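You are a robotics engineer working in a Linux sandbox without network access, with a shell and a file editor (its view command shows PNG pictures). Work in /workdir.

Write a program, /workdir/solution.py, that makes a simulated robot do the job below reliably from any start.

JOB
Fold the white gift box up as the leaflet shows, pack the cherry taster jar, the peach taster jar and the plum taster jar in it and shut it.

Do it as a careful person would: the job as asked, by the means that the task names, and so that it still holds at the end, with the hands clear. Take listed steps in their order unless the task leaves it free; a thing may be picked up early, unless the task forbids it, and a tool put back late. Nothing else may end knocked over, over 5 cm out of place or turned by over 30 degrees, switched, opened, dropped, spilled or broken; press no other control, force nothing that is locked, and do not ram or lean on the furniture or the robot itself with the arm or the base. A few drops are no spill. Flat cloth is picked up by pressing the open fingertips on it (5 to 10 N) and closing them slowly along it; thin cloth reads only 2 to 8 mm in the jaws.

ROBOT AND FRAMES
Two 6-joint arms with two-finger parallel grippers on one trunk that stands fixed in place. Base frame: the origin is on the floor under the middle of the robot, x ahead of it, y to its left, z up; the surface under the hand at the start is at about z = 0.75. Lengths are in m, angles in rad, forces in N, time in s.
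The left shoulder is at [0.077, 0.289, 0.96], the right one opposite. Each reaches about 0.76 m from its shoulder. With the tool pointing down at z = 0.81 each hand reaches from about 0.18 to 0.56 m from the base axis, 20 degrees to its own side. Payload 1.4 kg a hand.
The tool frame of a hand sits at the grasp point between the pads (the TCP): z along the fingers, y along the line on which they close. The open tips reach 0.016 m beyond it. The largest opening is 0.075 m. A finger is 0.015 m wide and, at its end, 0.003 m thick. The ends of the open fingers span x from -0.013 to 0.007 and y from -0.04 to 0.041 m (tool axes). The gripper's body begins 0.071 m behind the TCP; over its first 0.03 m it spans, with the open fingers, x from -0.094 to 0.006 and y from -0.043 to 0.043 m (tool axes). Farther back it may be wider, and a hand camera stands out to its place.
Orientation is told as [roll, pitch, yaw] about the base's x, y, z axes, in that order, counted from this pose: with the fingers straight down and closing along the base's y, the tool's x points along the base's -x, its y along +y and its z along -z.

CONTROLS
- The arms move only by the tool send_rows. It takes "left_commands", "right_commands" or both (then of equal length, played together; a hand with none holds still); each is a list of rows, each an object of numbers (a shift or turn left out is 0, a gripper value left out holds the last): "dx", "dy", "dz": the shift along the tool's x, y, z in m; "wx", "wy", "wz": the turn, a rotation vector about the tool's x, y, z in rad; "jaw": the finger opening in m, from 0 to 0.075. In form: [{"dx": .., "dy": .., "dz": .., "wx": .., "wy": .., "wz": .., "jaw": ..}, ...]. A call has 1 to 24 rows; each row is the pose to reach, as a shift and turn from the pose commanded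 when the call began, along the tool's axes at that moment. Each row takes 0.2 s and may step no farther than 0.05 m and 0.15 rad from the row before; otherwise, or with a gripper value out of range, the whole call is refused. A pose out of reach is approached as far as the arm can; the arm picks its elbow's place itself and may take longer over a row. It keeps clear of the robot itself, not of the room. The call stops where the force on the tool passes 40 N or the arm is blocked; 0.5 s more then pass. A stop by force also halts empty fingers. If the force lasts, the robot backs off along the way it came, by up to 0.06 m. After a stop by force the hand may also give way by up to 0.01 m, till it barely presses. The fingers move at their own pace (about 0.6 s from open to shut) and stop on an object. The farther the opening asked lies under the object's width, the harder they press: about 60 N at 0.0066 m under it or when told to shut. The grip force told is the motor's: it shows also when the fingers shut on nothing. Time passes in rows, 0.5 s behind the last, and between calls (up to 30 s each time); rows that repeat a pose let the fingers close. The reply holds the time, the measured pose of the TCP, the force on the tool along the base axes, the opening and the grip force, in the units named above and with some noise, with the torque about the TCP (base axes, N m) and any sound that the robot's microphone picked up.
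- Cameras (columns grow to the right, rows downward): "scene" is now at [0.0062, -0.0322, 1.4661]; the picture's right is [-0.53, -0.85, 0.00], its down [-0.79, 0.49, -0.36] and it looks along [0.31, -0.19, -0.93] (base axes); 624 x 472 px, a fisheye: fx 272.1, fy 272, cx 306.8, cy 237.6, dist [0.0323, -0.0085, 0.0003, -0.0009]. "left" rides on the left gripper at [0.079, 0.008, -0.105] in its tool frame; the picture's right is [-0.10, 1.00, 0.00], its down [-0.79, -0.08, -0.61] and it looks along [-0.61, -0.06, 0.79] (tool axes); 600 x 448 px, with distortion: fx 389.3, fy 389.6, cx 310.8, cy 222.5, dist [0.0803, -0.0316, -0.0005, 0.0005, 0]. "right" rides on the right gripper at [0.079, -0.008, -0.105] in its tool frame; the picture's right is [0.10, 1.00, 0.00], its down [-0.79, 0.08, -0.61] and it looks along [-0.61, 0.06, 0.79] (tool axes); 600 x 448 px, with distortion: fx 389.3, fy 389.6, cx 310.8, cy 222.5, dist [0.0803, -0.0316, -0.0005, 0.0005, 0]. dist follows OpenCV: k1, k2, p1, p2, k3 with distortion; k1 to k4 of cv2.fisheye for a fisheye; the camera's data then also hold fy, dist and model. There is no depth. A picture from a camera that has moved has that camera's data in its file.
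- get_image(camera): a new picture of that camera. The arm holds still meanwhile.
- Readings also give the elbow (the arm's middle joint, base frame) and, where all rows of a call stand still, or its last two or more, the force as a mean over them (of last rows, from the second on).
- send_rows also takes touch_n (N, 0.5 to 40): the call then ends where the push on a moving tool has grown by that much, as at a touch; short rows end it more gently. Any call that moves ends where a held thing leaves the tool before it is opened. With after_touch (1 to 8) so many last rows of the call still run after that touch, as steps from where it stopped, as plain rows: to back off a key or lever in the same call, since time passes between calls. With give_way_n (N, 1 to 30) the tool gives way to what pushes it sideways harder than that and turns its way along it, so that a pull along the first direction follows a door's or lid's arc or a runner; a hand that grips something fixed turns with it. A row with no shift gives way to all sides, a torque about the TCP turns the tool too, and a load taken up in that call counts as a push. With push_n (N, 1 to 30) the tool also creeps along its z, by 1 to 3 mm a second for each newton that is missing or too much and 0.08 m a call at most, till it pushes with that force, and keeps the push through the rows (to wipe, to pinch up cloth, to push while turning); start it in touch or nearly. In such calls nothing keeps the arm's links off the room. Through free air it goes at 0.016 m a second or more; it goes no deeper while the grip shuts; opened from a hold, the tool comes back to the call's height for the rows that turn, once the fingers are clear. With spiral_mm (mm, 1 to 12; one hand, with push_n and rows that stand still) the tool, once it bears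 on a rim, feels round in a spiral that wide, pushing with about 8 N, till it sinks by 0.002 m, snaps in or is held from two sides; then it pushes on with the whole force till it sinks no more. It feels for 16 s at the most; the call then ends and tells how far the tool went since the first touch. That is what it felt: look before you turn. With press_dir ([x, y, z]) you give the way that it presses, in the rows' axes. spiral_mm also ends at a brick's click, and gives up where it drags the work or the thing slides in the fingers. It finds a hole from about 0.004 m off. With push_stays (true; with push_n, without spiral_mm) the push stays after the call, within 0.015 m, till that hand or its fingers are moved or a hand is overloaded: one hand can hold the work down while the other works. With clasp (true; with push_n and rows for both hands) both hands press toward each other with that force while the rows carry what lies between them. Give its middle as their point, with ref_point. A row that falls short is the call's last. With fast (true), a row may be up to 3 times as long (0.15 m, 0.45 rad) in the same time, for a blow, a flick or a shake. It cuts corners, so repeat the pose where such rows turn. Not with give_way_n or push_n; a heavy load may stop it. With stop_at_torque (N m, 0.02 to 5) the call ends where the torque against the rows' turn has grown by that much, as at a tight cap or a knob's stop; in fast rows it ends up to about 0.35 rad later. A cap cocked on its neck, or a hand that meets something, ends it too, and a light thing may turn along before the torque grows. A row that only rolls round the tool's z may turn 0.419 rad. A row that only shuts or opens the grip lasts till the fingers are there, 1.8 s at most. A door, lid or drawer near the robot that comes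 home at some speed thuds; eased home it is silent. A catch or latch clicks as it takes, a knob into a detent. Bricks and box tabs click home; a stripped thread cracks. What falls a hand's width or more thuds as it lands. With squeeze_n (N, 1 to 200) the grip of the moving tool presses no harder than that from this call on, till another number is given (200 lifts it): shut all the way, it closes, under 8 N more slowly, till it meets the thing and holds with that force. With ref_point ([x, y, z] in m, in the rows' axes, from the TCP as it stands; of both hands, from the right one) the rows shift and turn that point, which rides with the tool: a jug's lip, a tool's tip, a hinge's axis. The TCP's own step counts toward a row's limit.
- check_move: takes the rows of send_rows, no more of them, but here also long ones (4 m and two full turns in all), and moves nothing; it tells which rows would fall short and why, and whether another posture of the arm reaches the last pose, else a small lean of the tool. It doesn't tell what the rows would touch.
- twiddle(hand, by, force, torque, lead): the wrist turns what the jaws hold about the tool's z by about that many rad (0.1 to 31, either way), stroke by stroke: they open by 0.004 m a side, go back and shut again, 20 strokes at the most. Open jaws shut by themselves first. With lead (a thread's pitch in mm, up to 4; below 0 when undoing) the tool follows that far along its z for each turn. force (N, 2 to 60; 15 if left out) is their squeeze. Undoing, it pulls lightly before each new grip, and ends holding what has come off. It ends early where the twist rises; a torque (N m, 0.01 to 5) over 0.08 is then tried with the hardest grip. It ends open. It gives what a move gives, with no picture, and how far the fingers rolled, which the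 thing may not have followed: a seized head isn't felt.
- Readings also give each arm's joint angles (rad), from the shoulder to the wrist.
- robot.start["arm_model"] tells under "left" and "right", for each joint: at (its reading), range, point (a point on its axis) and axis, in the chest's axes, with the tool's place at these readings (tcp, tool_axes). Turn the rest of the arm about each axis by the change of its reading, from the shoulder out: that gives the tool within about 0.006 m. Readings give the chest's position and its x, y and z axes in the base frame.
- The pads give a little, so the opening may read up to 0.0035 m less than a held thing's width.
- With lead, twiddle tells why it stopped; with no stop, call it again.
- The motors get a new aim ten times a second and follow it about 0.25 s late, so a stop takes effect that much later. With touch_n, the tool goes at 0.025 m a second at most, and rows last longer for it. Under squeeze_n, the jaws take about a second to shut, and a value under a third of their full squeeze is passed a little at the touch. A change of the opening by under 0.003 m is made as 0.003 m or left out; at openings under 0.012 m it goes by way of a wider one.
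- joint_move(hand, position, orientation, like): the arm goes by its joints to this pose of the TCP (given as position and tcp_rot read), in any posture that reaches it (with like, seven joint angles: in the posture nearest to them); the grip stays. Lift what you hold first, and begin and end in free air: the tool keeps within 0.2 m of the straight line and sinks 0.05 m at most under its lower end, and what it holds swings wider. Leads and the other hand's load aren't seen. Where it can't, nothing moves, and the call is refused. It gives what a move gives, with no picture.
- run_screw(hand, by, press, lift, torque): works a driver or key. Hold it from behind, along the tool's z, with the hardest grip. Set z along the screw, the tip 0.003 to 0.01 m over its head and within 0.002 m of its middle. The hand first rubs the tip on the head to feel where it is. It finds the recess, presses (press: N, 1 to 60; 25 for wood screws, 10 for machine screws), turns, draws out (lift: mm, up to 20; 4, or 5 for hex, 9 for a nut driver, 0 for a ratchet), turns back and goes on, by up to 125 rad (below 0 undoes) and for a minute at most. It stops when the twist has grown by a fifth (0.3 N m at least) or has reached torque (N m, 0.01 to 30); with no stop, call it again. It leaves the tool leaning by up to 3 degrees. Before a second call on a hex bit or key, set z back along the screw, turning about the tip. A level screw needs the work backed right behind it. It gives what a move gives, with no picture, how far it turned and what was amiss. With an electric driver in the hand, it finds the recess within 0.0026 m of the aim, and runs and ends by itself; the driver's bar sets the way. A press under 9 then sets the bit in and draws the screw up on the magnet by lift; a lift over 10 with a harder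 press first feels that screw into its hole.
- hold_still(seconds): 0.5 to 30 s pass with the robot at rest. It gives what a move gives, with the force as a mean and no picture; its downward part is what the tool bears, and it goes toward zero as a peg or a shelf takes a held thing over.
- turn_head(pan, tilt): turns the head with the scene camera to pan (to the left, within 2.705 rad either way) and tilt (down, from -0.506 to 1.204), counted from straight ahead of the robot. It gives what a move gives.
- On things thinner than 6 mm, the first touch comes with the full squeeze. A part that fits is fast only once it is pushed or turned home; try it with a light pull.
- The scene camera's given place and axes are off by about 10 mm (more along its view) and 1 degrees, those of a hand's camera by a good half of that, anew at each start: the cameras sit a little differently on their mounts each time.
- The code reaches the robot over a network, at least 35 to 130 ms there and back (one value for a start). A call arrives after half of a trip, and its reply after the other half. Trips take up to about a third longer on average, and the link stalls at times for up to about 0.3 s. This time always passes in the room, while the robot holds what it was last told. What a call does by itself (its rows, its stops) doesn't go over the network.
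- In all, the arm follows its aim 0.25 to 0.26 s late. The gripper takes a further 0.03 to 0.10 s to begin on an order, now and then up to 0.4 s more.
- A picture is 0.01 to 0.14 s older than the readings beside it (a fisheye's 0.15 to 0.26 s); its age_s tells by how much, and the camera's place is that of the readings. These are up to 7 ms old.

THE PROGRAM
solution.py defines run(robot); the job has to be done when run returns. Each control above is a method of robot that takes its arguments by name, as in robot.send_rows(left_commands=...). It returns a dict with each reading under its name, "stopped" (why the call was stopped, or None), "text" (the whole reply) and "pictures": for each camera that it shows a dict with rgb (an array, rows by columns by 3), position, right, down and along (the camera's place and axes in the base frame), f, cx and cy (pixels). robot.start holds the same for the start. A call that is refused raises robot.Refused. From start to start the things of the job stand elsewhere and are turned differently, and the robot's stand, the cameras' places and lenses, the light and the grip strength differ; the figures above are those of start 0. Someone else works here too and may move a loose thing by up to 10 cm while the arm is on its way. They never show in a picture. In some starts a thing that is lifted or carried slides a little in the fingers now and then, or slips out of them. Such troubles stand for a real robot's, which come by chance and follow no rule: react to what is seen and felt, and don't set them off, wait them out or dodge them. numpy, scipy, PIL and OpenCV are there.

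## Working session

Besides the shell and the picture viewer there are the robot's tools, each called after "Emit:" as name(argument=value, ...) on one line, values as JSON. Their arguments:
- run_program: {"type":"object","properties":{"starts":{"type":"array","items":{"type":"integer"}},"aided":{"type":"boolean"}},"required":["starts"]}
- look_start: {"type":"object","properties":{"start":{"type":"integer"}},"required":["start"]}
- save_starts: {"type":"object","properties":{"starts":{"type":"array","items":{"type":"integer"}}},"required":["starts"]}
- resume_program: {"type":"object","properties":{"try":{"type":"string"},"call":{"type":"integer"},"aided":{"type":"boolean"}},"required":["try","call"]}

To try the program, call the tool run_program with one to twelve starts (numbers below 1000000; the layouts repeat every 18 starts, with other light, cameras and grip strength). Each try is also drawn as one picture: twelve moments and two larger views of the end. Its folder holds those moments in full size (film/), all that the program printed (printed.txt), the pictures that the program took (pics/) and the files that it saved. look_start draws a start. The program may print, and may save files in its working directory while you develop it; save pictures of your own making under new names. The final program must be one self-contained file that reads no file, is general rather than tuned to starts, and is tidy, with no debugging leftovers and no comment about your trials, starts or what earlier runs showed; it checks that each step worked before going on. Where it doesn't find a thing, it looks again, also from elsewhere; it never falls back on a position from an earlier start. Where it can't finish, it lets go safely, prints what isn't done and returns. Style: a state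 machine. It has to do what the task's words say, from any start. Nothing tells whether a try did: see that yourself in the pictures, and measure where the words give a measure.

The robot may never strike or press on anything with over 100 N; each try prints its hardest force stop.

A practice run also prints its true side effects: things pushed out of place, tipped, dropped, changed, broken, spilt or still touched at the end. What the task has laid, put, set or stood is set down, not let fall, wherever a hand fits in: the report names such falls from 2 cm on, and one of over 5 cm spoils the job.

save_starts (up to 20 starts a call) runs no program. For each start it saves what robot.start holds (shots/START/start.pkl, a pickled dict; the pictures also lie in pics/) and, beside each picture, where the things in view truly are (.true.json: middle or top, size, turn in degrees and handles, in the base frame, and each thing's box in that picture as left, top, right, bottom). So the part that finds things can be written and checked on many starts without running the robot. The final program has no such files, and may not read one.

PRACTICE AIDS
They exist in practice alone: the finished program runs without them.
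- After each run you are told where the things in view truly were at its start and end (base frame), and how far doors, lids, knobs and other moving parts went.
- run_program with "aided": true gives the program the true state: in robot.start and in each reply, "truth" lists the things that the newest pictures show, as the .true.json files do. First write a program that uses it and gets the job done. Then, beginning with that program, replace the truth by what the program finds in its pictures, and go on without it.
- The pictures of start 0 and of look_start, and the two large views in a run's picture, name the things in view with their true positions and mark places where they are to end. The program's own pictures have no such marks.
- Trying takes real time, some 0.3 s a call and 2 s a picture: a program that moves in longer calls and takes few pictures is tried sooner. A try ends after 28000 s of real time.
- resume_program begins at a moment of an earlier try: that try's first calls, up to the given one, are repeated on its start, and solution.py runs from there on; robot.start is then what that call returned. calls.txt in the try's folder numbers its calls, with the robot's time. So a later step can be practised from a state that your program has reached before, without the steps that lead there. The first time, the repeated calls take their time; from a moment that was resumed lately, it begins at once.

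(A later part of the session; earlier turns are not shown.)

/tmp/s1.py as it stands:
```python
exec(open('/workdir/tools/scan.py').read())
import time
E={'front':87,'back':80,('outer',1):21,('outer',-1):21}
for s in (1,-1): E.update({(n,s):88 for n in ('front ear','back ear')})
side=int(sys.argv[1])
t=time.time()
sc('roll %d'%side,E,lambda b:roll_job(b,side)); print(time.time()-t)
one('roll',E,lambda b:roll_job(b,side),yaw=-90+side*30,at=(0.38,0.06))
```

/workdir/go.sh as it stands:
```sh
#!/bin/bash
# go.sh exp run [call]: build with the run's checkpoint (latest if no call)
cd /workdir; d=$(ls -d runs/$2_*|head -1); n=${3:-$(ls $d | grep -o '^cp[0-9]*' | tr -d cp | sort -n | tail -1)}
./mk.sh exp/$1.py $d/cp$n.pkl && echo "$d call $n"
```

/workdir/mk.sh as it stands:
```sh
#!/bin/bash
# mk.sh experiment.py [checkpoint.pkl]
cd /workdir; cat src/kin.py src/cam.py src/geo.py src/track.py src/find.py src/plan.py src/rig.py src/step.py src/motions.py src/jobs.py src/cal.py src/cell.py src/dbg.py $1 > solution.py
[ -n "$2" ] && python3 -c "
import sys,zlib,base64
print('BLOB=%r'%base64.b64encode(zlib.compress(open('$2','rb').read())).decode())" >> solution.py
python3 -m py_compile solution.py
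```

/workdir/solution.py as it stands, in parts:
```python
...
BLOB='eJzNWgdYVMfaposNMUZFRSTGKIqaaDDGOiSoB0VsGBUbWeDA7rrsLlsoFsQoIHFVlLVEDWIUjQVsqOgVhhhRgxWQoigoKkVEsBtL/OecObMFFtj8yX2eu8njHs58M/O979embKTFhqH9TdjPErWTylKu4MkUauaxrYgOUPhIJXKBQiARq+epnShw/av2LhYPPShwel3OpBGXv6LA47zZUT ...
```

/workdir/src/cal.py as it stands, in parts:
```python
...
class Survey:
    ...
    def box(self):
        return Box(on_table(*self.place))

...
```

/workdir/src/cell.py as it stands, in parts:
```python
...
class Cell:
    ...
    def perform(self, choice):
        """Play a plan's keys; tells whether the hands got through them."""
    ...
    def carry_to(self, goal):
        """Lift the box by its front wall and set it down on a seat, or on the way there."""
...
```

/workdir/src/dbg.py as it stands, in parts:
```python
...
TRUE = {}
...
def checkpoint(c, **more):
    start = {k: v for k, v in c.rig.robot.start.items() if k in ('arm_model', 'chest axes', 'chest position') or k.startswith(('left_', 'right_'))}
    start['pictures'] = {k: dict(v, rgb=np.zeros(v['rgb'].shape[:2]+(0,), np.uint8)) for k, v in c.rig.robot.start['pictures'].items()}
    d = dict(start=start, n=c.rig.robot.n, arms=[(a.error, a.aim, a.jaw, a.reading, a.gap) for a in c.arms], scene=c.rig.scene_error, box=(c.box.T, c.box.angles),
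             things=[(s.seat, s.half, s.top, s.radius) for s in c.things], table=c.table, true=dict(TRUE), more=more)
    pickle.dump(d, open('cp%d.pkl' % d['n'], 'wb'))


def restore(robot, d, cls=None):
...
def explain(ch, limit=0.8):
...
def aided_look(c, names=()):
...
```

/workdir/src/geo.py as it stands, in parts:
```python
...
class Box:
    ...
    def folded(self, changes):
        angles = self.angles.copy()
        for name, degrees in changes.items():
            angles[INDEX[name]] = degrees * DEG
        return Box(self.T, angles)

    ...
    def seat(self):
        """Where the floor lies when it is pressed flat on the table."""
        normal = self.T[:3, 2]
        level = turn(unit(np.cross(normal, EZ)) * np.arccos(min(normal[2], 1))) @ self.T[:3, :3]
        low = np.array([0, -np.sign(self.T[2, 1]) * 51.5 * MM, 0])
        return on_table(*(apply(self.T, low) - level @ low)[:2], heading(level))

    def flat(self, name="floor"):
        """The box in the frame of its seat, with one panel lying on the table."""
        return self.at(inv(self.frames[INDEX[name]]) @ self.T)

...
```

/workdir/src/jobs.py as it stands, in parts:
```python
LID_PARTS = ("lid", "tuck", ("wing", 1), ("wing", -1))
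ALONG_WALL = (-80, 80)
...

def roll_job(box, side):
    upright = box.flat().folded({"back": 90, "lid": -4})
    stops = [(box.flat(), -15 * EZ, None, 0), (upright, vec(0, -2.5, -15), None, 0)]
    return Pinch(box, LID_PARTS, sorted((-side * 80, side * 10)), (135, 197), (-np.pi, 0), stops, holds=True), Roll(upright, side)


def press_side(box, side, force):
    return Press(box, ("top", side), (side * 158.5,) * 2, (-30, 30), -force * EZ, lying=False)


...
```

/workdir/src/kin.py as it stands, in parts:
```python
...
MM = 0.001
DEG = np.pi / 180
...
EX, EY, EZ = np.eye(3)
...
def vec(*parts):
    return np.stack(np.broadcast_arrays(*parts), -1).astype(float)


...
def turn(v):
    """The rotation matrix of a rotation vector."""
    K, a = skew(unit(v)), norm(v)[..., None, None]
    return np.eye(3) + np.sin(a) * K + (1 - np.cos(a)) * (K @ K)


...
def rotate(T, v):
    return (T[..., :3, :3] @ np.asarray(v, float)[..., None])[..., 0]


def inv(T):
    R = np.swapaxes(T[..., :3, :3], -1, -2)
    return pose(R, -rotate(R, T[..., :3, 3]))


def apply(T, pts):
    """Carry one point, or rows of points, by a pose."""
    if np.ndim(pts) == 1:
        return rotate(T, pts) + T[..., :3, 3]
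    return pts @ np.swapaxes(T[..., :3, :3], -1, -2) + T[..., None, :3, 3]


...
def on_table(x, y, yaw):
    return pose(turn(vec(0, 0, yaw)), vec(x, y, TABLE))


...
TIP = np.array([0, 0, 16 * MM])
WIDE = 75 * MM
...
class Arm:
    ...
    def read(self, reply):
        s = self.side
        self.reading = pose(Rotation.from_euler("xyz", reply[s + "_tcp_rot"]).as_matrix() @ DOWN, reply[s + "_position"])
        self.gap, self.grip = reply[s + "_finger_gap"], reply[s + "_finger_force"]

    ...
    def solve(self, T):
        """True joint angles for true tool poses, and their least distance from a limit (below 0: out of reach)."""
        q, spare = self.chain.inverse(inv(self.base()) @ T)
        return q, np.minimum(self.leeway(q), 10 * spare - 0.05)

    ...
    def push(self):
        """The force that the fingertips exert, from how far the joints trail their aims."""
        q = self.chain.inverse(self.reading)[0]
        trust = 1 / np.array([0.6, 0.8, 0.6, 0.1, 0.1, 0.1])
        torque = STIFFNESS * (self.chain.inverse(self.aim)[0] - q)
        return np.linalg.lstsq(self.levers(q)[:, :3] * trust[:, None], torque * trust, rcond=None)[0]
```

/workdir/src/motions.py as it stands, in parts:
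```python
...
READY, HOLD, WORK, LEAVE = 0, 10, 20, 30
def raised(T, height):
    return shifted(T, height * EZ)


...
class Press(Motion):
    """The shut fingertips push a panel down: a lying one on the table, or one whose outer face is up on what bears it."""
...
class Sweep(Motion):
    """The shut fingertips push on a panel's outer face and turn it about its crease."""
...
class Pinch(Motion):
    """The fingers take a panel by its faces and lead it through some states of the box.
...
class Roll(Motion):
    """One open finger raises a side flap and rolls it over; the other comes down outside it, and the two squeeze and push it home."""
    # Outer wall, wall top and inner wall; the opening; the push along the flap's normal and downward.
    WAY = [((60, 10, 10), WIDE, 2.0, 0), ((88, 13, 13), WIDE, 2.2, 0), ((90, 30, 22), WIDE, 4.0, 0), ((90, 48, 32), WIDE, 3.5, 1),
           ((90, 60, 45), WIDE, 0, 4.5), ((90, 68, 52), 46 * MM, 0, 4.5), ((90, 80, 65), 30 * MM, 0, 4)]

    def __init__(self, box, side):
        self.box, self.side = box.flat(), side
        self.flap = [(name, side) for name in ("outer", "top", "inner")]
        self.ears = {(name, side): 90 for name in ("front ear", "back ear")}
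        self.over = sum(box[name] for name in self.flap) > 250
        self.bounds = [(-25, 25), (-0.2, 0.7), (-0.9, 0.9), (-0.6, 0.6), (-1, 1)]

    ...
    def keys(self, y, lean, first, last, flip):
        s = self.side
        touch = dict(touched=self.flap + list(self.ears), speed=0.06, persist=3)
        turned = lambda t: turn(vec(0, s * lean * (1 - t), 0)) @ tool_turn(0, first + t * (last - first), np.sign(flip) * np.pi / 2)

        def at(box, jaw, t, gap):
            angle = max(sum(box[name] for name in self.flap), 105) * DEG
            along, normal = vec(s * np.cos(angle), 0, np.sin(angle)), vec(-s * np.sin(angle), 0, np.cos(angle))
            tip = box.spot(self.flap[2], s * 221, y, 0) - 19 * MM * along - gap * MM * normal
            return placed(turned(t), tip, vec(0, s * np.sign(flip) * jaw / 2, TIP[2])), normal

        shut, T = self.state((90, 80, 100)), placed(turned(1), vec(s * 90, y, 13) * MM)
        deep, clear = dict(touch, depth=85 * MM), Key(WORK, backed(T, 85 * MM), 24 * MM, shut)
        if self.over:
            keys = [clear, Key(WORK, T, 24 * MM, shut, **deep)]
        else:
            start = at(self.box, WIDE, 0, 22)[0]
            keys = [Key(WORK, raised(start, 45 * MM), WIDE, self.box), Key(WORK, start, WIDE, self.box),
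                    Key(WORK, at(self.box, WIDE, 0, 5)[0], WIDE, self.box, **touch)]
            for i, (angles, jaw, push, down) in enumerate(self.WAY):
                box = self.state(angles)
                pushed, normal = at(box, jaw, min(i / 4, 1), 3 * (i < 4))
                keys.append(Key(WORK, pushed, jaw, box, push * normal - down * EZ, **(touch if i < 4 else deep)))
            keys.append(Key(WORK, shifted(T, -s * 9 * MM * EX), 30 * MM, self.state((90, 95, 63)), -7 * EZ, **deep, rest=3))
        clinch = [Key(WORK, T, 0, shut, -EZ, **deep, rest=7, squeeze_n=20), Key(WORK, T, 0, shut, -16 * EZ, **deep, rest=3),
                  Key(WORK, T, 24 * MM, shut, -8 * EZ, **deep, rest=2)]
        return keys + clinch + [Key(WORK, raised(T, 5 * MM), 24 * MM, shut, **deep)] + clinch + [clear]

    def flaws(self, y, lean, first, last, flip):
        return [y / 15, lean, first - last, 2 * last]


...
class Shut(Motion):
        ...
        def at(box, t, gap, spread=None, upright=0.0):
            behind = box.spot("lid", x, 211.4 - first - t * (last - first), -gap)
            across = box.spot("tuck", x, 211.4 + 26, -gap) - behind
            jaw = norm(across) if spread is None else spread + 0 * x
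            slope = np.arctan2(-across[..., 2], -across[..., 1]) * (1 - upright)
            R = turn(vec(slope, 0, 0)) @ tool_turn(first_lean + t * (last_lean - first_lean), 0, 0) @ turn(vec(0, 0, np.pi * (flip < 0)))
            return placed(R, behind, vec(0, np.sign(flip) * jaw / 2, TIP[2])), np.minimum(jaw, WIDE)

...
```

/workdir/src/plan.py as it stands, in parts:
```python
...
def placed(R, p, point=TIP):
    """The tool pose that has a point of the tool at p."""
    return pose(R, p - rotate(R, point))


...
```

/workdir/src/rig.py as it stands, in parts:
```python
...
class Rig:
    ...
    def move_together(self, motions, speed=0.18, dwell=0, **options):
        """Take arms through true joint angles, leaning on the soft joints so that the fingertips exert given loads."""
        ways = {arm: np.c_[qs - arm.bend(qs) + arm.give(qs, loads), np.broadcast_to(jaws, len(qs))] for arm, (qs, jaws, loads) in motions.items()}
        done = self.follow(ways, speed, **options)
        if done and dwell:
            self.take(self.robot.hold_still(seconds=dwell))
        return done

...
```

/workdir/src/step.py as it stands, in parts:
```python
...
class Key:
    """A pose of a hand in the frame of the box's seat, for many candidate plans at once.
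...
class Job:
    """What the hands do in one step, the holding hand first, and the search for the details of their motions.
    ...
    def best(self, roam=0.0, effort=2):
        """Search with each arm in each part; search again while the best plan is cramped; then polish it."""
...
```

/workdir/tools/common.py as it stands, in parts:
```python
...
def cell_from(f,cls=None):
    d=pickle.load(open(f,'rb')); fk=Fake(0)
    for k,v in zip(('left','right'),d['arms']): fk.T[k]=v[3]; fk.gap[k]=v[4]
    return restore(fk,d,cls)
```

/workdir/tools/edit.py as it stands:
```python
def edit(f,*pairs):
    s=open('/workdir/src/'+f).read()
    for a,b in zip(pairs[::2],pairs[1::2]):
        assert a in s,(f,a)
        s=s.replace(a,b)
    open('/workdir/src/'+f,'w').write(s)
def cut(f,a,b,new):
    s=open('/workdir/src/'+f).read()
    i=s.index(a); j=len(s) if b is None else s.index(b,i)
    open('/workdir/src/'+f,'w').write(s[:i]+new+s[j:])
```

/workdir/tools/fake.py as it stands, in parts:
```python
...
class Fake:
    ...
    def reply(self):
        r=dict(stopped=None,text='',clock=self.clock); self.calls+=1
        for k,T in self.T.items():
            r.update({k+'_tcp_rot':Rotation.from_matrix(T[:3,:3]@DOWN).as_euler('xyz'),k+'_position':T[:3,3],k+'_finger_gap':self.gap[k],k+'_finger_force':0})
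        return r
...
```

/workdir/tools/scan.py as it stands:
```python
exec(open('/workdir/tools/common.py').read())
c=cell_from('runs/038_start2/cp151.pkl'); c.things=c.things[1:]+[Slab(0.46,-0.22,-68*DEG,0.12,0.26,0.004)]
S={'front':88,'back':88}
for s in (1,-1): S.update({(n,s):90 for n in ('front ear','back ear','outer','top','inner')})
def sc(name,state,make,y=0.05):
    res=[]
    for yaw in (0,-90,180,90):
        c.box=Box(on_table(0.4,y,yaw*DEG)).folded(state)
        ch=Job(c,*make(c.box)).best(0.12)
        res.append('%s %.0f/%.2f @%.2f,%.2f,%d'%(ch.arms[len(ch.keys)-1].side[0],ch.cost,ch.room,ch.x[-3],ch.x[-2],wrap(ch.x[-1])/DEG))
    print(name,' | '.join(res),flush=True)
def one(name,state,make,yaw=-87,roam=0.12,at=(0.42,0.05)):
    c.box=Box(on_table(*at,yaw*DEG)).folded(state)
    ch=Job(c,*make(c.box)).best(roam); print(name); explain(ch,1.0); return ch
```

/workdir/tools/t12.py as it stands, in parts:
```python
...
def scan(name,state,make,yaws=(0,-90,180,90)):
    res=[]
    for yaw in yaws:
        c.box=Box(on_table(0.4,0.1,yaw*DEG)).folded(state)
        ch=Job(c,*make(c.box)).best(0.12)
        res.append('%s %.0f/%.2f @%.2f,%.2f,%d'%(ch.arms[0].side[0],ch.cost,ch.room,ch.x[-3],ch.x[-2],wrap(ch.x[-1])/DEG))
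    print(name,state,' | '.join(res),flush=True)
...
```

```bash
cd /workdir && cat exp/e26.py exp/e27.py exp/e28.py; for r in 050 051 052; do echo == $r; cut -c1-170 runs/${r}_start2/printed.txt | sed 's/lfe=[0-9]* //; s/lbe=[0-9]* //; s/lO=[0-9]* //' | head -50; done
```

```text
def run(robot):
    global VERBOSE
    c=restore(robot,BLOB); VERBOSE=1
    hs=c.rig.robot.robot.hold_still
    class R2(Counted):
        def hold_still(self,seconds):
            for i in range(N):
                self.n+=1; r=hs(seconds=30); truth(r); print('   held',state_text(r))
            return r
    c.rig.robot.__class__=R2
    for N in (1,5):
        def job(box):
            return (Press(box, "floor", ALONG_WALL, (15, 45), vec(0, -3.5, -21)),
            Sweep(box, "front", [ALONG_WALL, (-105, -98)], [ALONG_WALL, (-102, -96)], 115, 1.3))
        ch=Job(c,*job(c.box)).best(); explain(ch)
        c.perform(ch); aided_look(c)
def run(robot):
    global VERBOSE
    c=restore(robot,BLOB); VERBOSE=0
    far=Job(c,*roll_job(c.box,1)).best(0.18); c.carry_to(on_table(0.38,0.08,-0.79)); aided_look(c)
    do(c,'right back',right_back_job)
    ch=Job(c,*roll_job(c.box,1)).best(); explain(ch)
    hold,work=ch.keys; last=work[-3]
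    ch.keys=[hold[:3],work[:10]]
    VERBOSE=2
    c.perform(ch)
    checkpoint(c,**c.more,T=last.T,seat=ch.seat,side=ch.arms[1].side)
    arm=ch.arms[1]; seat=ch.seat
    def go(tag,T,jaw,F=(0,0,0),**k):
        q=arm.solve((seat@T)[None])[0]
        c.rig.move_together({arm:(q,jaw,np.r_[rotate(seat,F),0,0,0][None])},speed=0.05,**k); note(c.rig,tag,arm,seat)
    for n in (4,7,12):
        go('sq %d'%n,last.T,0,rest=12,squeeze_n=n)
        go('down',last.T,0,(0,0,-8),rest=5,squeeze_n=n)
        go('open',last.T,0.02,rest=3)
def run(robot):
    c=restore(robot,BLOB); m=c.more; seat=m['seat']; T=m['T']
    arm=c.arms[m['side']=='right']
    def go(tag,T,jaw,F=(0,0,0),speed=0.05,**k):
        q=arm.solve((seat@T)[None])[0]
        c.rig.move_together({arm:(q,jaw,np.r_[rotate(seat,F),0,0,0][None])},speed=speed,**k)
        print(tag,np.round(apply(inv(seat)@arm.tool,TIP)*1000),np.round(rotate(inv(seat),arm.push())),arm.gap,arm.grip,[TRUE[(n,1)]['now'] for n in ('outer','top','inner','front ear','back ear')],[l for l in c.rig.reply['text'].split('\n') if 'ound' in l or 'lick' in l])
        return abs(TRUE[('top',1)]['now']-90)<6 and TRUE[('inner',1)]['now']>80
    D=raised(T,0.011-apply(T,TIP)[2])
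    go('down',shifted(D,[-0.009,0,0]),0.030,(0,0,-6),rest=3)
    for n,f in ((18,20),(10,12),(6,8),(30,24)):
        go('sq %d'%n,D,0,(0,0,-1),rest=8,squeeze_n=n)
        if go('down',D,0,(0,0,-f),rest=4,squeeze_n=n): break
        go('open',D,0.02,rest=3)
    else:
        go('side',shifted(D,[0.006,0,0]),0.02,(8,0,-6),rest=4)
        go('side',shifted(D,[0.006,0,0]),0.02,(12,0,-12),rest=4)
    go('open',D,0.024,rest=3)
    go('open',backed(D,0.09),0.024,speed=0.1)
    R=tool_turn(0.75,0,0)
    P=max((placed(tool_turn(0.2,ly,r),vec(0.085,0,0.004),arm.mount[:3,3]+GAZE*0.2) for ly in (0,0.2,-0.2) for r in (np.pi,)),key=lambda P:arm.solve(seat@P)[1])
    go('look',P,0.075,speed=0.12); c.rig.sight(arm)
== 050
[ 0.09  -0.001  0.021]
951 down r 82,-8,12 F 0,3,-9 g28 | F=87 B=86 rfe=90 rO=90 rT=98 rI=60 (390 79 y-43 t0) 
954 sq 18 r 90,-7,13 F 0,2,-4 g9 | F=87 B=86 rfe=90 rO=90 rT=70 rI=110 (390 79 y-43 t0) 
957 sq 30 r 90,-7,14 F 0,2,-4 g9 | F=87 B=86 rfe=90 rO=90 rT=70 rI=110 (390 79 y-43 t0) 
959 sq 45 r 90,-7,13 F 0,2,-4 g9 | F=87 B=86 rfe=90 rO=90 rT=71 rI=110 (390 79 y-43 t0) 
962 sq 12 r 91,-8,12 F 0,2,-9 g9 | F=87 B=86 rfe=90 rO=90 rT=71 rI=109 (390 79 y-43 t0) 
964 open r 91,-2,14 F 0,1,-2 g24 | F=87 B=86 rfe=90 rO=90 rT=70 rI=109 (390 79 y-43 t0) 
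967 open r 91,-43,77 F 0,0,0 g24 | F=87 B=86 rfe=90 rO=90 rT=70 rI=109 (390 79 y-43 t0) 
== 051
951 down r 82,-8,12 F 0,3,-9 g28 | F=87 B=86 rfe=90 rO=90 rT=98 rI=60 (390 79 y-43 t0) 
954 sq r 90,-7,14 F 0,2,-4 g9 | F=87 B=86 rfe=90 rO=90 rT=70 rI=110 (390 79 y-43 t0) 
955 open r 91,-4,13 F 0,2,-2 g24 | F=87 B=86 rfe=90 rO=90 rT=70 rI=109 (390 79 y-43 t0) 
957 open r 90,-49,86 F 0,0,0 g24 | F=87 B=86 rfe=90 rO=90 rT=70 rI=109 (390 79 y-43 t0) 
961 above r 87,-1,100 F 0,0,0 g0 | F=87 B=86 rfe=90 rO=90 rT=70 rI=109 (390 79 y-43 t0) 
962 near r 87,0,74 F 0,0,-1 g0 | F=87 B=86 rfe=90 rO=90 rT=70 rI=109 (390 79 y-43 t0) 
964 press 5 r 88,-4,64 F 0,1,-5 g0 | F=87 B=86 rfe=90 rO=90 rT=70 rI=109 (390 79 y-43 t0) 
966 press 10 r 88,-5,63 F 0,0,-9 g0 | F=87 B=86 rfe=90 rO=90 rT=70 rI=109 (390 79 y-43 t0) 
968 press 15 r 88,-6,62 F 0,1,-14 g0 | F=87 B=86 rfe=90 rO=90 rT=70 rI=109 (390 79 y-43 t0) 
969 press 20 r 88,-7,61 F -1,1,-19 g0 | F=87 B=86 rfe=90 rO=90 rT=70 rI=108 (390 79 y-43 t0) 
971 press 25 r 88,-9,58 F 0,0,-23 g0 | F=87 B=86 rfe=90 rO=90 rT=70 rI=108 (390 79 y-43 t0) 
976 off r 88,-1,102 F 0,0,1 g0 | F=87 B=86 rfe=90 rO=90 rT=70 rI=109 (390 79 y-43 t0) 
== 052
down [82. -8. 12.] [-0.  3. -9.] 0.0284 3.0 [90.2, 98.5, 60.5, 89.7, 91.2] []
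sq 18 [90. -7. 13.] [-0.  2. -4.] 0.009 20.7 [89.9, 70.4, 109.7, 89.5, 91.2] []
down [ 91. -12.   8.] [ -1.   2. -22.] 0.0088 20.2 [89.9, 72.8, 107.3, 89.5, 91.2] []
open [92. -3. 11.] [-0.  0. -0.] 0.0212 0.2 [89.6, 77.0, 102.2, 89.4, 91.2] []
sq 10 [91. -4. 10.] [-0.  0. -1.] 0.0086 31.8 [89.7, 78.4, 102.0, 89.4, 91.2] []
down [91. -7.  7.] [ -0.   0. -11.] 0.0086 32.1 [89.7, 78.5, 101.9, 89.4, 91.2] []
open [90. -5. 10.] [-0.  0. -0.] 0.0196 0.0 [89.6, 78.6, 100.5, 89.4, 91.2] []
sq 6 [91. -5. 10.] [-0.  1. -1.] 0.009 18.9 [89.7, 79.8, 100.6, 89.4, 91.2] []
down [91. -6.  7.] [-0.  0. -7.] 0.009 18.7 [89.7, 79.8, 100.5, 89.4, 91.2] []
open [91. -5.  9.] [-0. -0.  1.] 0.02 0.0 [89.6, 79.9, 99.3, 89.4, 91.2] []
sq 30 [91. -5.  9.] [-0. -0. -1.] 0.0088 27.2 [89.7, 81.1, 99.3, 89.4, 91.2] ['heard: click']
down [92. -3.  9.] [0. 0. 0.] 0.0088 27.4 [89.9, 81.3, 99.1, 89.5, 91.2] []
open [90. -8.  6.] [-0.  0.  1.] 0.0198 0.1 [89.6, 81.1, 98.2, 89.4, 91.2] []
side [118. -14.   5.] [ 5.  1. -5.] 0.02 2.4 [89.6, 82.2, 98.1, 89.4, 91.2] []
side [127. -17.   3.] [  7.   1. -11.] 0.0204 3.2 [89.6, 82.3, 98.1, 89.4, 91.2] []
open [ 93. -10.   6.] [-1.  1.  1.] 0.0236 0.3 [89.6, 82.2, 97.1, 89.4, 91.2] []
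open [ 90. -56.  80.] [-0.  1.  0.] 0.0236 0.0 [89.6, 82.2, 97.1, 89.4, 91.2] []
SHORT  right hand out of reach, approached as far as the arm can: row 12 (row 12: the arm would meet the other arm; short by 0.006 m and 0.14 rad
look [ 92. -28.  73.] [ 0.  1. -1.] 0.0676 0.1 [89.6, 82.2, 97.1, 89.4, 91.2] []
```

```bash
cd /workdir && cat > /tmp/ed.py <<'EOF'
exec(open('/workdir/tools/edit.py').read())
edit('jobs.py','{"back": 90, "lid": -4}','{"back": 88, "lid": -10}','vec(0, -2.5, -15)','vec(0, -2.7, -15)')
edit('motions.py','(-0.9, 0.9), (-0.6, 0.6), (-1, 1)]','(-0.9, 0.9), (-0.8, 0.8), (-1, 1)]','return [y / 15, lean, first - last, 2 * last]','return [y / 15, lean, first - last, last]',
 '-16 * EZ, **deep, rest=3','-8 * EZ, **deep, rest=3')
EOF
python3 /tmp/ed.py; export OMP_NUM_THREADS=1; python3 /tmp/s1.py 1 & python3 /tmp/s1.py -1; wait
```

```text
roll 1 r 1/1.32 @0.39,0.10,-85 | r 1/1.32 @0.39,0.09,-86 | r 1/1.32 @0.39,0.09,-86 | l 167/-0.26 @0.46,0.02,111
13.932340383529663
roll
  l cost 1.0 room 1.32 flaws 0.4 seat 0.2
  x -70 178 -1.01 0.99 0.10 -0.00 0.53 0.53 0.85 0.37 0.11 -1.33
roll -1 r 1/1.32 @0.43,0.06,48 | l 4/0.80 @0.39,-0.04,-93 | l 4/0.80 @0.39,-0.05,-93 | r 166/-0.26 @0.42,0.01,75
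19.234464168548584
roll
  r cost 3.7 room 0.80 flaws 0.4 seat 1.3; 0.4 lag 0.8; 0 own
  x 72 197 -2.40 0.88 -0.91 -0.00 0.52 0.52 0.48 0.39 -0.05 -1.64
```

```bash
cd /workdir && cat > exp/e32.py <<'EOF'
def run(robot):
    global VERBOSE
    c=restore(robot,BLOB); VERBOSE=0
    c.carry_to(on_table(0.38,0.09,-86*DEG)); aided_look(c); checkpoint(c,**c.more)
    ch=Job(c,*roll_job(c.box,1)).best(); explain(ch)
    hold,work=ch.keys; T=work[11].T
    ch.keys=[hold[:5],work[:12]]
    VERBOSE=1
    c.perform(ch)
    arm=ch.arms[1]; seat=ch.seat
    checkpoint(c,**c.more,T=T,seat=seat,side=arm.side)
    def go(tag,T,jaw,F=(0,0,0),M=(0,0,0),speed=0.05,**k):
        q=arm.solve((seat@T)[None])[0]
        c.rig.move_together({arm:(q,jaw,np.r_[rotate(seat,F),rotate(seat,M)][None])},speed=speed,**k)
        print(tag,np.round(apply(inv(seat)@arm.tool,TIP)*1000),np.round(rotate(inv(seat),arm.push())),'tilt %.1f'%((inv(seat)@arm.tool)[0,2]/DEG),arm.gap,arm.grip,[TRUE[(n,1)]['now'] for n in ('outer','top','inner')],TRUE['front']['now'],[l for l in c.rig.reply['text'].split('\n') if 'ound' in l or 'lick' in l])
    tip=apply(T,TIP)
    tilted=lambda a,dz=0: placed(turn(vec(0,-a*DEG,0))@T[:3,:3],tip+dz*MM*EZ)
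    go('wait',T,0,rest=3)
    go('couple',tilted(3,6),0.013,M=(0,-0.3,0),rest=6)
    go('slide',tilted(3,-2),0.013,(0,0,-3),M=(0,-0.3,0),rest=4)
    go('up',tilted(3,8),0.013,M=(0,-0.5,0),rest=4)
    go('slide',tilted(3,-2),0.013,(0,0,-3),M=(0,-0.5,0),rest=4)
    go('open',T,0.024,rest=3)
    go('j9',tilted(0,8),0.009,rest=6)
    go('slide',tilted(0,-2),0.009,(0,0,-6),rest=4)
    go('open',T,0.024,rest=3)
EOF
./go.sh e32 048 362
```

```text
runs/048_start2 call 362
```

Emit:
resume_program(try="048_start2", call=362, aided=true)

```text
start 2: the program ran to its end; ended at 1000 s after 33 calls; force stops 0; side effects: jam box lid is still touched; jam box left dust is still touched; jam box right inner is still touched; picture: runs/056_start2/film.png
truly, at the start (base frame, m): white gift box middle [0.389, 0.171, 0.751], turned -64.0 degrees; cherry taster jar middle [0.385, -0.25, 0.773], turned -68.0 degrees; white gift box inside top [0.393, 0.173, 0.753], turned -64.0 degrees; peach taster jar middle [0.459, -0.22, 0.773], turned -68.0 degrees; plum taster jar middle [0.533, -0.189, 0.773], turned -68.0 degrees; white gift box front wall middle [0.315, 0.136, 0.751], turned to 0.0 degrees (shut 90.0, open 0.0); white gift box right front ear middle [0.365, 0.035, 0.751], turned to -0.0 degrees (shut 90.0, open 0.0); white gift box left front ear middle [0.267, 0.238, 0.751], turned to -0.0 degrees (shut 90.0, open 0.0); white gift box right outer wall middle [0.443, 0.06, 0.751], turned to -0.0 degrees (shut 90.0, open 0.0); white gift box left outer wall middle [0.335, 0.283, 0.751], turned to -0.0 degrees (shut 90.0, open 0.0); white gift box back wall middle [0.463, 0.207, 0.751], turned to -0.0 degrees (shut 90.0, open 0.0); white gift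 box right wall top middle [0.458, 0.029, 0.751], turned to -0.0 degrees (shut 90.0, open 0.0); white gift box left wall top middle [0.32, 0.313, 0.751], turned to -0.0 degrees (shut 90.0, open 0.0); white gift box right back ear middle [0.51, 0.105, 0.751], turned to 0.0 degrees (shut 90.0, open 0.0); white gift box right inner wall middle [0.472, 0.0, 0.751], turned to -0.0 degrees (shut 90.0, open 0.0); white gift box left back ear middle [0.412, 0.308, 0.751], turned to 0.0 degrees (shut 90.0, open 0.0)
truly, at the end (base frame, m): white gift box middle [0.386, 0.092, 0.752], turned -84.0 degrees; cherry taster jar middle [0.385, -0.25, 0.773], turned -68.0 degrees; white gift box inside top [0.39, 0.092, 0.753], turned -84.0 degrees; peach taster jar middle [0.459, -0.22, 0.773], turned -68.0 degrees; plum taster jar middle [0.533, -0.189, 0.773], turned -68.0 degrees; white gift box right front ear middle [0.364, -0.001, 0.782], turned to 89.4 degrees (shut 90.0, open 0.0); white gift box right outer wall middle [0.395, -0.002, 0.782], turned to 89.3 degrees (shut 90.0, open 0.0); white gift box right inner wall middle [0.394, 0.009, 0.786], turned to 104.5 degrees (shut 90.0, open 0.0); white gift box left lid wing middle [0.445, 0.202, 0.861], turned to -0.1 degrees (shut 90.0, open 0.0); white gift box right wall top middle [0.395, 0.001, 0.814], turned to 65.7 degrees (shut 90.0, open 0.0); white gift box right back ear middle [0.429, 0.005, 0.784], turned to 89.3 degrees (shut 90.0, open 0.0); white gift box lid middle [0.456, 0.099, 0.861], turned to -1.9 degrees (shut 90.0, open 0.0); white gift box tuck flap middle [0.469, 0.1, 0.936], turned to 1.0 degrees (shut 90.0, open 0.0); white gift box front wall middle [0.333, 0.086, 0.782], turned to 86.3 degrees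 (shut 90.0, open 0.0); white gift box back wall middle [0.442, 0.097, 0.782], turned to 81.2 degrees (shut 90.0, open 0.0); white gift box left back ear middle [0.41, 0.187, 0.784], turned to 84.4 degrees (shut 90.0, open 0.0)
truly, parts that move: white gift box front wall turns from 90 (shut) to 0 (open) degrees: 0 at the start, 0 to 87 on the way, 86.3 at the end; white gift box right front ear turns from 90 (shut) to 0 (open) degrees: -0 at the start, -0 to 89.9 on the way, 89.4 at the end; white gift box left front ear turns from 90 (shut) to 0 (open) degrees: -0 at the start, -0 to 87.2 on the way, 87.2 at the end; white gift box right outer wall turns from 90 (shut) to 0 (open) degrees: -0 at the start, -0 to 90.4 on the way, 89.3 at the end; white gift box left outer wall turns from 90 (shut) to 0 (open) degrees: -0 at the start, -0 to 21.2 on the way, 21.1 at the end; white gift box back wall turns from 90 (shut) to 0 (open) degrees: -0 at the start, -0 to 84.7 on the way, 81.2 at the end; white gift box right wall top turns from 90 (shut) to 0 (open) degrees: -0 at the start, -0 to 78.1 on the way, 65.7 at the end; white gift box left wall top turns from 90 (shut) to 0 (open) degrees: -0 at the start, -0 to -0 on the way, 0 at the end
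  l cost 0 room 1.65 at 0.38 0.08 -43
look 374: F=87 B=81 rfe=89 rbe=92 rO=21 lfe=87 lbe=84 lW=1 lO=21 box(0.378 0.090 0.749 y-85 t0) share 0.93 off [ 0.1 -0.1  0.5 -1.1  1.7 -0.6]
  l cost 26 room -0.05 at 0.38 0.09 -85
958 key 1 l -66,72,132 F 1,0,-1 g26 | F=87 B=81 lfe=87 lbe=84 lO=21 (387 92 y-85 t0) 
960 key 2 l -65,70,130 F 0,0,-1 g2 | F=87 B=81 lfe=87 lbe=84 lO=21 (387 92 y-84 t0) 
962 key 4 l -67,72,124 F 0,-2,-13 g2 | F=87 B=80 lfe=87 lbe=84 lO=21 (387 92 y-84 t0) 
966 key 1 r 276,-5,45 F 0,1,-2 g75 | B=80 lfe=87 lbe=84 lO=21 rO=22 (387 92 y-84 t0) 
973 key 9 r 79,-7,27 F 0,0,-2 g40 | F=87 B=80 rfe=90 rbe=89 rO=88 rT=78 rI=65 (387 92 y-84 t0) 
975 key 10 r 85,-14,4 F 0,0,-4 g30 | F=87 B=80 lbe=84 rfe=90 rbe=89 rO=89 rT=75 rI=88 (386 92 y-84 t0) 
981 key 11 r 93,-13,6 F 0,0,1 g9 | F=87 B=81 lbe=84 rfe=90 rbe=90 rO=90 rT=69 rI=111 (387 92 y-84 t0) 
wait [ 93. -13.   6.] [0. 0. 2.] tilt 0.5 0.0088 17.9 [90.0, 69.2, 110.8] 86.7 []
couple [ 94. -10.  15.] [1. 0. 2.] tilt 3.1 0.0128 0.5 [90.0, 68.0, 111.5] 86.7 []
slide [ 95. -11.   6.] [ 1. -0. -1.] tilt 3.4 0.0128 0.7 [90.0, 68.2, 111.7] 86.7 []
up [ 95. -10.  12.] [ 2. -1.  4.] tilt 3.7 0.013 0.2 [90.0, 68.0, 111.9] 86.4 []
slide [ 96. -11.   7.] [ 2. -0. -1.] tilt 3.7 0.013 0.5 [90.0, 68.0, 111.9] 86.4 []
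open [ 87. -10.  10.] [1. 0. 1.] tilt -0.4 0.0242 0.3 [89.1, 63.6, 101.9] 86.4 []
j9 [ 92. -10.  16.] [ 0. -0.  2.] tilt 0.5 0.0112 3.8 [89.8, 68.0, 110.0] 86.4 []
slide [ 93. -13.   5.] [ 0.  0. -4.] tilt 0.4 0.0098 0.2 [90.0, 68.9, 111.1] 86.3 []
open [ 90. -10.   9.] [0. 0. 1.] tilt 0.1 0.0238 0.6 [89.3, 65.7, 104.5] 86.3 []
```

```bash
cd /workdir && cat > /tmp/s2.py <<'EOF'
exec(open('/workdir/tools/scan.py').read())
E={'front':28,'back':int(sys.argv[1])}
def job(box):
    return (Press(box, "floor", (-88,88), (5, 45), vec(0, -3.5, -21)),
            Sweep(box, "front", [ALONG_WALL, (-105, -98)], [ALONG_WALL, (-99, -94)], 160, 2.2))
sc('front B%s'%sys.argv[1],E,job)
one('x',E,job,yaw=0); one('x',E,job,yaw=-90)
EOF
export OMP_NUM_THREADS=1; python3 /tmp/s2.py 95 & python3 /tmp/s2.py 48; wait; grep -l "crease" runs/*/printed.txt; grep -h -A14 "^crease" runs/04[0-7]*/printed.txt | cut -c1-150 | grep -v "^  x" | head -70
```

```text
front B48 r 0/1.57 @0.41,0.05,19 | l 0/1.54 @0.40,0.05,-147 | l 0/1.58 @0.41,0.05,174 | l 0/1.59 @0.40,0.06,148
x
  l cost 0.0 room 1.60 flaws 0.0 seat 0.0
  x -54 42 0.03 -0.04 0.23 -54 -104 -0.13 0.91 0.28 -54 -95 -0.16 0.91 0.28 0.42 0.05 0.09
x
  r cost 0.2 room 1.41 flaws 0.0 seat 0.2
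  x 50 24 0.07 -0.10 -3.42 50 -103 0.04 0.65 3.63 52 -96 0.02 0.69 3.66 0.42 0.06 -2.57
front B95 l 47/0.41 @0.28,0.10,89 | l 70/0.20 @0.42,0.04,-160 | l 74/-0.07 @0.42,0.01,-151 | l 31/0.63 @0.28,0.04,89
x
  r cost 52.6 room 0.50 flaws 9.0 seat 1.2; 1.8 lag 0.9; 0.1 box(h0) 0.7 b52; 0.2 box(h0) 0.5 b23; 1.0 box(h0) 0.5 b23; 1.1 box(h0) 0.5 b23; 1.2 box(h0) 0.5 b23; 1.3 box(h0) 0.5 b23; 1.4 box(h0) 0.5 b23; 1.5 box(h0) 0.5 b23; 1.6 box(h0) 0.5 b23; 1.7 box(h0) 0.5 b23; 1.8 box(h0) 0.5 b23; 1.9 box(h0) 0.
  x -88 22 0.67 0.33 -0.10 -33 -105 -0.38 0.57 -0.03 -26 -99 -0.47 0.57 -0.18 0.31 0.06 1.68
x
  l cost 43.3 room 0.14 flaws 6.2 seat 0.4; 0.2 lag 0.9; 0.2 obst 0.9 b58; 1.8 lag 0.8; 0.1 box(h0) 0.7 b52; 0.2 box(h0) 0.7 b52; 1.5 box(h0) 0.1 b50; 1.6 box(h0) 0.3 b37; 0.3 box(h0) 0.7 b52
  x -88 24 0.36 0.39 -0.06 -42 -101 -0.29 0.88 0.27 -41 -95 -0.64 1.00 0.85 0.43 0.03 -0.51
runs/028_start2/printed.txt
runs/029_start2/printed.txt
runs/037_start2/printed.txt
runs/038_start2/printed.txt
runs/044_start2/printed.txt
runs/045_start2/printed.txt
runs/047_start2/printed.txt
crease back 1s
  r cost 223.9 room -1.19 flaws 0.1 seat 0.0; 0.0 lee 0.8; 0.6 obst -1.2 b50
  l cost 1.9 room 1.11 flaws 0.3 seat 1.1
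  l cost 0.5 room 1.12 flaws 0.0 seat 0.0
434 key 1 l -70,170,134 F 0,-3,-2 g26 | B=48 (416 36 y39 t0) 
436 key 2 l -70,171,133 F 0,-2,-2 g2 | B=47 (417 36 y39 t1) 
440 key 8 l -90,-80,133 F 1,0,-1 g2 | B=47 TK=3 (501 76 y124 t1) 
442 key 9 l -88,-80,132 F 0,0,0 g26 | B=47 (501 76 y124 t0) 
443 key 10 l -127,-62,180 F 0,0,0 g26 | B=47 (501 76 y124 t0) 
look 162: F=23 B=47 box(0.493 0.073 0.751 y124 t0) share 0.90 off [-0.1 -0.   0.4 -0.  -0.2  1.2]
crease back 1s
  l cost 0.9 room 1.06 flaws 0.3 seat 0.0
455 key 1 l 54,143,101 F -1,-1,-1 g26 | B=47 (501 76 y124 t0) 
458 key 2 l 55,142,99 F -1,0,-1 g2 | B=46 (501 76 y124 t0) 
461 key 5 l 52,-58,91 F 1,0,-7 g2 | F=23 B=135 (517 82 y125 t0) 
478 key 6 l 56,-77,45 F 0,0,-11 g2 | F=24 B=146 L=19 rbe=-24 (503 82 y124 t0) 
481 key 8 l 54,50,134 F 1,0,-1 g2 | F=24 B=87 L=7 rbe=-10 (502 73 y124 t0) 
483 key 9 l 55,50,133 F 1,0,1 g26 | F=24 B=87 L=7 rbe=-10 (503 74 y124 t0) 
484 key 10 l 109,48,170 F 1,0,1 g26 | F=24 B=87 L=7 rbe=-10 (503 74 y124 t0) 
look 177: F=23 B=87 L=6 rbe=-10 lbe=-11 box(0.493 0.071 0.750 y124 t0) share 0.84 off [ 0.1 -0.1  0.1 -1.9  0.3 -0.5]
crease front 4s
  l cost 1320.9 room -4.44 flaws 58.3 seat 0.0; 0.2 aimlee 0.0; 1.8 lag -4.4; 1.5 obst -0.7 b59; 0.1 box(h0) 0.6 b58; 0.2 box(h0) 0.5 b58; 1.0 box(h0)
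  l cost 32.9 room 0.52 flaws 13.4 seat 2.3; 0.1 box(h0) 0.8 b50; 0.2 box(h0) 0.8 b50; 1.6 box(h0) 0.5 b16; 0.3 box(h0) 0.8 b50
  l cost 0.0 room 1.59 flaws 0.0 seat 0.0
506 key 1 l 66,48,167 F 0,0,-1 g26 | F=24 B=87 L=7 lbe=-10 rbe=-10 (503 74 y124 t0) 
509 key 2 l 66,48,165 F 0,0,0 g2 | F=24 B=87 L=7 lbe=-10 rbe=-10 (503 74 y124 t0) 
512 key 7 l 190,139,164 F 0,0,0 g2 | F=24 B=86 L=8 rbe=-10 (324 82 y86 t0) 
513 key 8 l 189,140,164 F 0,0,1 g26 | F=24 B=86 L=8 rbe=-10 (324 82 y86 t0) 
514 key 9 l 195,132,226 F 0,0,3 g26 | F=24 B=86 L=8 rbe=-10 (324 82 y86 t0) 
look 189: F=23 B=86 L=8 rbe=-10 lbe=-11 box(0.314 0.080 0.750 y85 t0) share 0.93 off [ 0.1  0.1  0.1 -2.3  1.2  0.2]
crease front 6s
  r cost 21.7 room 0.68 flaws 6.7 seat 0.0; 1.2 box(h1) 0.7 b28
533 key 1 r -81,20,8 F 0,0,0 g0 | F=24 B=86 L=8 lbe=-10 (324 82 y86 t0) 
535 key 2 r -86,16,2 F 1,-3,-19 g0 | F=24 B=86 L=8 lbe=-10 (324 82 y86 t0) 
Traceback (most recent call last):
  File "solution.py", line 1777, in run
    do(c,'crease front',crease_front_job)
    ~~^^^^^^^^^^^^^^^^^^^^^^^^^^^^^^^^^^^
  File "solution.py", line 1770, in do
    ok = c.perform(ch)
--
crease front 4s
  l cost 2 room 0.77 at 0.41 0.03 38
look 165: F=88 B=46 rfe=-14 lfe=-14 box(0.407 0.034 0.750 y38 t0) share 0.94 off [ 0.  -0.1  0.6 -1.4  1.1  0.3]
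crease back 1s
  r cost 77.1 room -1.18 flaws 0.1 seat 0.0; 0.0 lee 0.7; 0.1 obst -1.2 b58
  l cost 0.7 room 1.25 flaws 0.2 seat 0.4
  r cost 0.0 room 1.96 flaws 0.0 seat 0.0
475 key 1 r -32,-53,19 F 0,0,-2 g25 | F=88 B=46 lfe=-14 rfe=-14 (416 36 y38 t0) 
477 key 2 r -34,-53,14 F 0,0,0 g2 | F=87 B=46 lfe=-14 rfe=-14 (418 36 y38 t1) 
480 key 8 r -13,20,13 F 0,1,-2 g2 | F=87 B=46 lfe=-14 rfe=-14 (437 88 y-12 t0) 
481 key 9 r -12,21,13 F 0,0,0 g26 | F=87 B=46 lfe=-14 rfe=-14 (437 88 y-12 t0) 
483 key 10 r -17,19,75 F 0,0,2 g26 | F=87 B=46 lfe=-14 rfe=-14 (437 88 y-12 t0) 
look 177: F=87 B=46 rfe=-14 lfe=-14 box(0.428 0.085 0.750 y-12 t0) share 0.96 off [-0.1  0.1  0.5 -1.2 -0.2  0.4]
crease back 1s
  l cost 0.4 room 1.22 flaws 0.2 seat 0.0
499 key 1 l -57,147,99 F 2,-1,-1 g26 | F=87 B=46 lfe=-14 (437 88 y-12 t0) 
501 key 2 l -56,147,99 F 1,-1,-1 g2 | F=87 B=46 lfe=-14 (437 88 y-12 t1) 
505 key 5 l -50,-60,106 F 1,0,-9 g2 | F=87 B=133 L=-7 lfe=-14 rfe=-14 (441 64 y-13 t0) 
SHORT  0.0, 1.881, 0.309, 2.691, 0.393] left_elbow: [0.1231, 0.1499, 1.182] left hand out of reach, approached as far as the arm can: row 2 (row 2: th
506 key 6 l -47,-74,92 F 5,1,-14 g2 | F=87 B=138 lfe=-14 lbe=-3 rfe=-14 (441 65 y-12 t0) left hand out of reach, approached as far as the arm can: row
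SHORT 0.0, 1.761, 0.506, 2.744, 0.518] left_elbow: [0.1211, 0.1272, 1.1669] left hand out of reach, approached as far as the arm can: row 5 (row 5: th
STOPPED
look 191: F=66 B=71 rfe=-14 lfe=-14 lW=-20 lT=-1 box(0.272 0.016 0.767 y-58 t18) share 0.12 off [-2.4 -0.7 -2.9 -7.7  2.4  1.4]
ear front -1 4s
  r cost 3970 room -3.78 at 0.27 0.01 -58
```

```bash
cd /workdir && cat > /tmp/ed.py <<'EOF'
exec(open('/workdir/tools/edit.py').read())
cut('jobs.py','def roll_job','def press_side','''def roll_job(box, side):
    stops = [(box.flat().folded({"back": back, "lid": lid}), vec(0, -ahead, -down), None, 0)
             for back, lid, ahead, down in ((88, 10, 0.5, 2), (91, 0, 1.5, 15), (91, -8, 2.6, 15))]
    hold = Pinch(box, LID_PARTS, sorted((-side * 80, side * 10)), (135, 197), (-np.pi, 0), stops, holds=True)
    return hold, Roll(stops[-1][0], side)


''')
EOF
python3 /tmp/ed.py; export OMP_NUM_THREADS=1; cat > /tmp/s3.py <<'EOF'
exec(open('/workdir/tools/common.py').read())
c=cell_from('runs/056_start2/cp374.pkl')
for i in range(3):
    t=time.time(); ch=Job(c,*roll_job(c.box,1)).best(); explain(ch); print(time.time()-t)
EOF
python3 /tmp/s3.py & python3 /tmp/s1.py -1; wait
```

```text
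  l cost 32.7 room -0.12 flaws 0.5 seat 0.0; 1.2 obst -0.1 b23; 1.10 box(h1) 0.8 b21; 1.11 box(h1) 0.8 b21; 1.12 box(h1) 0.8 b21; 1.13 box(h1) 0.8 b21; 1.15 box(h1) 0.8 b21; 1.16 box(h1) 0.8 b21; 1.17 box(h1) 0.8 b21
  x -72 197 -1.18 0.30 -5.89 -0.20 0.38 0.53 0.89 0.38 0.09 -1.48
5.263971567153931
  l cost 32.6 room -0.12 flaws 0.5 seat 0.0; 1.2 obst -0.1 b23; 1.10 box(h1) 0.8 b21; 1.11 box(h1) 0.8 b21; 1.12 box(h1) 0.8 b21; 1.13 box(h1) 0.8 b21; 1.15 box(h1) 0.8 b21; 1.16 box(h1) 0.8 b21; 1.17 box(h1) 0.8 b21
  x -72 196 -1.18 0.18 -5.52 -0.20 0.39 0.53 0.91 0.38 0.09 -1.48
4.252964735031128
  l cost 33.6 room -0.12 flaws 0.7 seat 0.0; 0.4 lag 0.8; 1.2 obst -0.1 b23; 1.10 box(h1) 0.8 b21; 1.11 box(h1) 0.8 b21; 1.12 box(h1) 0.8 b21; 1.13 box(h1) 0.8 b21; 1.15 box(h1) 0.8 b21; 1.16 box(h1) 0.8 b21; 1.17 box(h1) 0.8 b21
  x -70 197 -0.71 -0.70 -5.54 -0.20 0.39 0.53 0.10 0.38 0.09 -1.48
3.945840358734131
roll -1 l 11/0.63 @0.38,-0.05,-96 | l 13/0.58 @0.38,-0.05,-90 | l 11/0.63 @0.38,-0.05,-96 | r 161/-0.16 @0.38,0.05,78
20.282237768173218
roll
  r cost 10.9 room 0.62 flaws 0.5 seat 1.8; 0.4 lag 0.6; 1.18 obst 0.7 b58; 0 own; 1.10 box(h1) 0.8 b43; 1.11 box(h1) 0.8 b43; 1.12 box(h1) 0.8 b43; 1.13 box(h1) 0.8 b43; 1.15 box(h1) 0.8 b43; 1.16 box(h1) 0.8 b43; 1.17 box(h1) 0.8 b43
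  x 76 197 -1.87 -0.88 -6.45 -0.02 0.52 0.52 0.98 0.38 -0.05 -1.68
```

```bash
cd /workdir && cat > /tmp/ed.py <<'EOF'
exec(open('/workdir/tools/edit.py').read())
edit('jobs.py','(91, 0, 1.5, 15), (91, -8, 2.6, 15)','(91, 0, 1.5, 14), (90, -10, 2.8, 14)')
edit('motions.py','WAY = [((60, 10, 10), WIDE, 2.0, 0), ((88, 13, 13), WIDE, 2.2, 0),','WAY = [((60, 10, 10), 14 * MM, 2.0, 0), ((88, 13, 13), 45 * MM, 2.2, 0),',
'''            start = at(self.box, WIDE, 0, 22)[0]
            keys = [Key(WORK, raised(start, 45 * MM), WIDE, self.box), Key(WORK, start, WIDE, self.box),
                    Key(WORK, at(self.box, WIDE, 0, 5)[0], WIDE, self.box, **touch)]''',
'''            jaw = self.WAY[0][1]
            start = at(self.box, jaw, 0, 22)[0]
            keys = [Key(WORK, raised(start, 45 * MM), jaw, self.box), Key(WORK, start, jaw, self.box),
                    Key(WORK, at(self.box, jaw, 0, 5)[0], jaw, self.box, **touch)]''')
EOF
python3 /tmp/ed.py; export OMP_NUM_THREADS=1; python3 /tmp/s3.py & python3 /tmp/s1.py -1; wait
sed -i 's/    c.carry_to(on_table(0.38,0.09,-86\*DEG)); aided_look(c); checkpoint(c,\*\*c.more)//; s/hold\[:5\]/hold[:6]/' exp/e32.py; ./go.sh e32 056 374
```

```text
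  l cost 3.4 room 0.91 flaws 0.4 seat 0.0
  x -71 196 -1.15 0.21 -3.63 -0.20 0.47 0.53 0.35 0.38 0.09 -1.48
5.095076084136963
  l cost 3.4 room 0.91 flaws 0.4 seat 0.0
  x -71 196 -1.15 0.62 -3.61 -0.20 0.47 0.53 0.58 0.38 0.09 -1.48
4.478569507598877
  l cost 3.5 room 0.95 flaws 0.5 seat 0.0
  x -70 186 -1.01 0.45 -4.69 -0.20 0.47 0.52 0.49 0.38 0.09 -1.48
4.445986270904541
roll -1 r 2/1.15 @0.39,0.07,50 | l 4/0.77 @0.38,-0.05,-95 | l 7/0.68 @0.39,-0.05,-90 | r 164/-0.18 @0.39,0.04,83
17.030346155166626
roll
  r cost 6.8 room 0.68 flaws 0.5 seat 1.8; 0.4 lag 0.7; 1.18 obst 0.8 b58; 0 own
  x 72 197 -2.39 0.33 -2.25 -0.00 0.54 0.54 0.20 0.39 -0.05 -1.58
runs/056_start2 call 374
```

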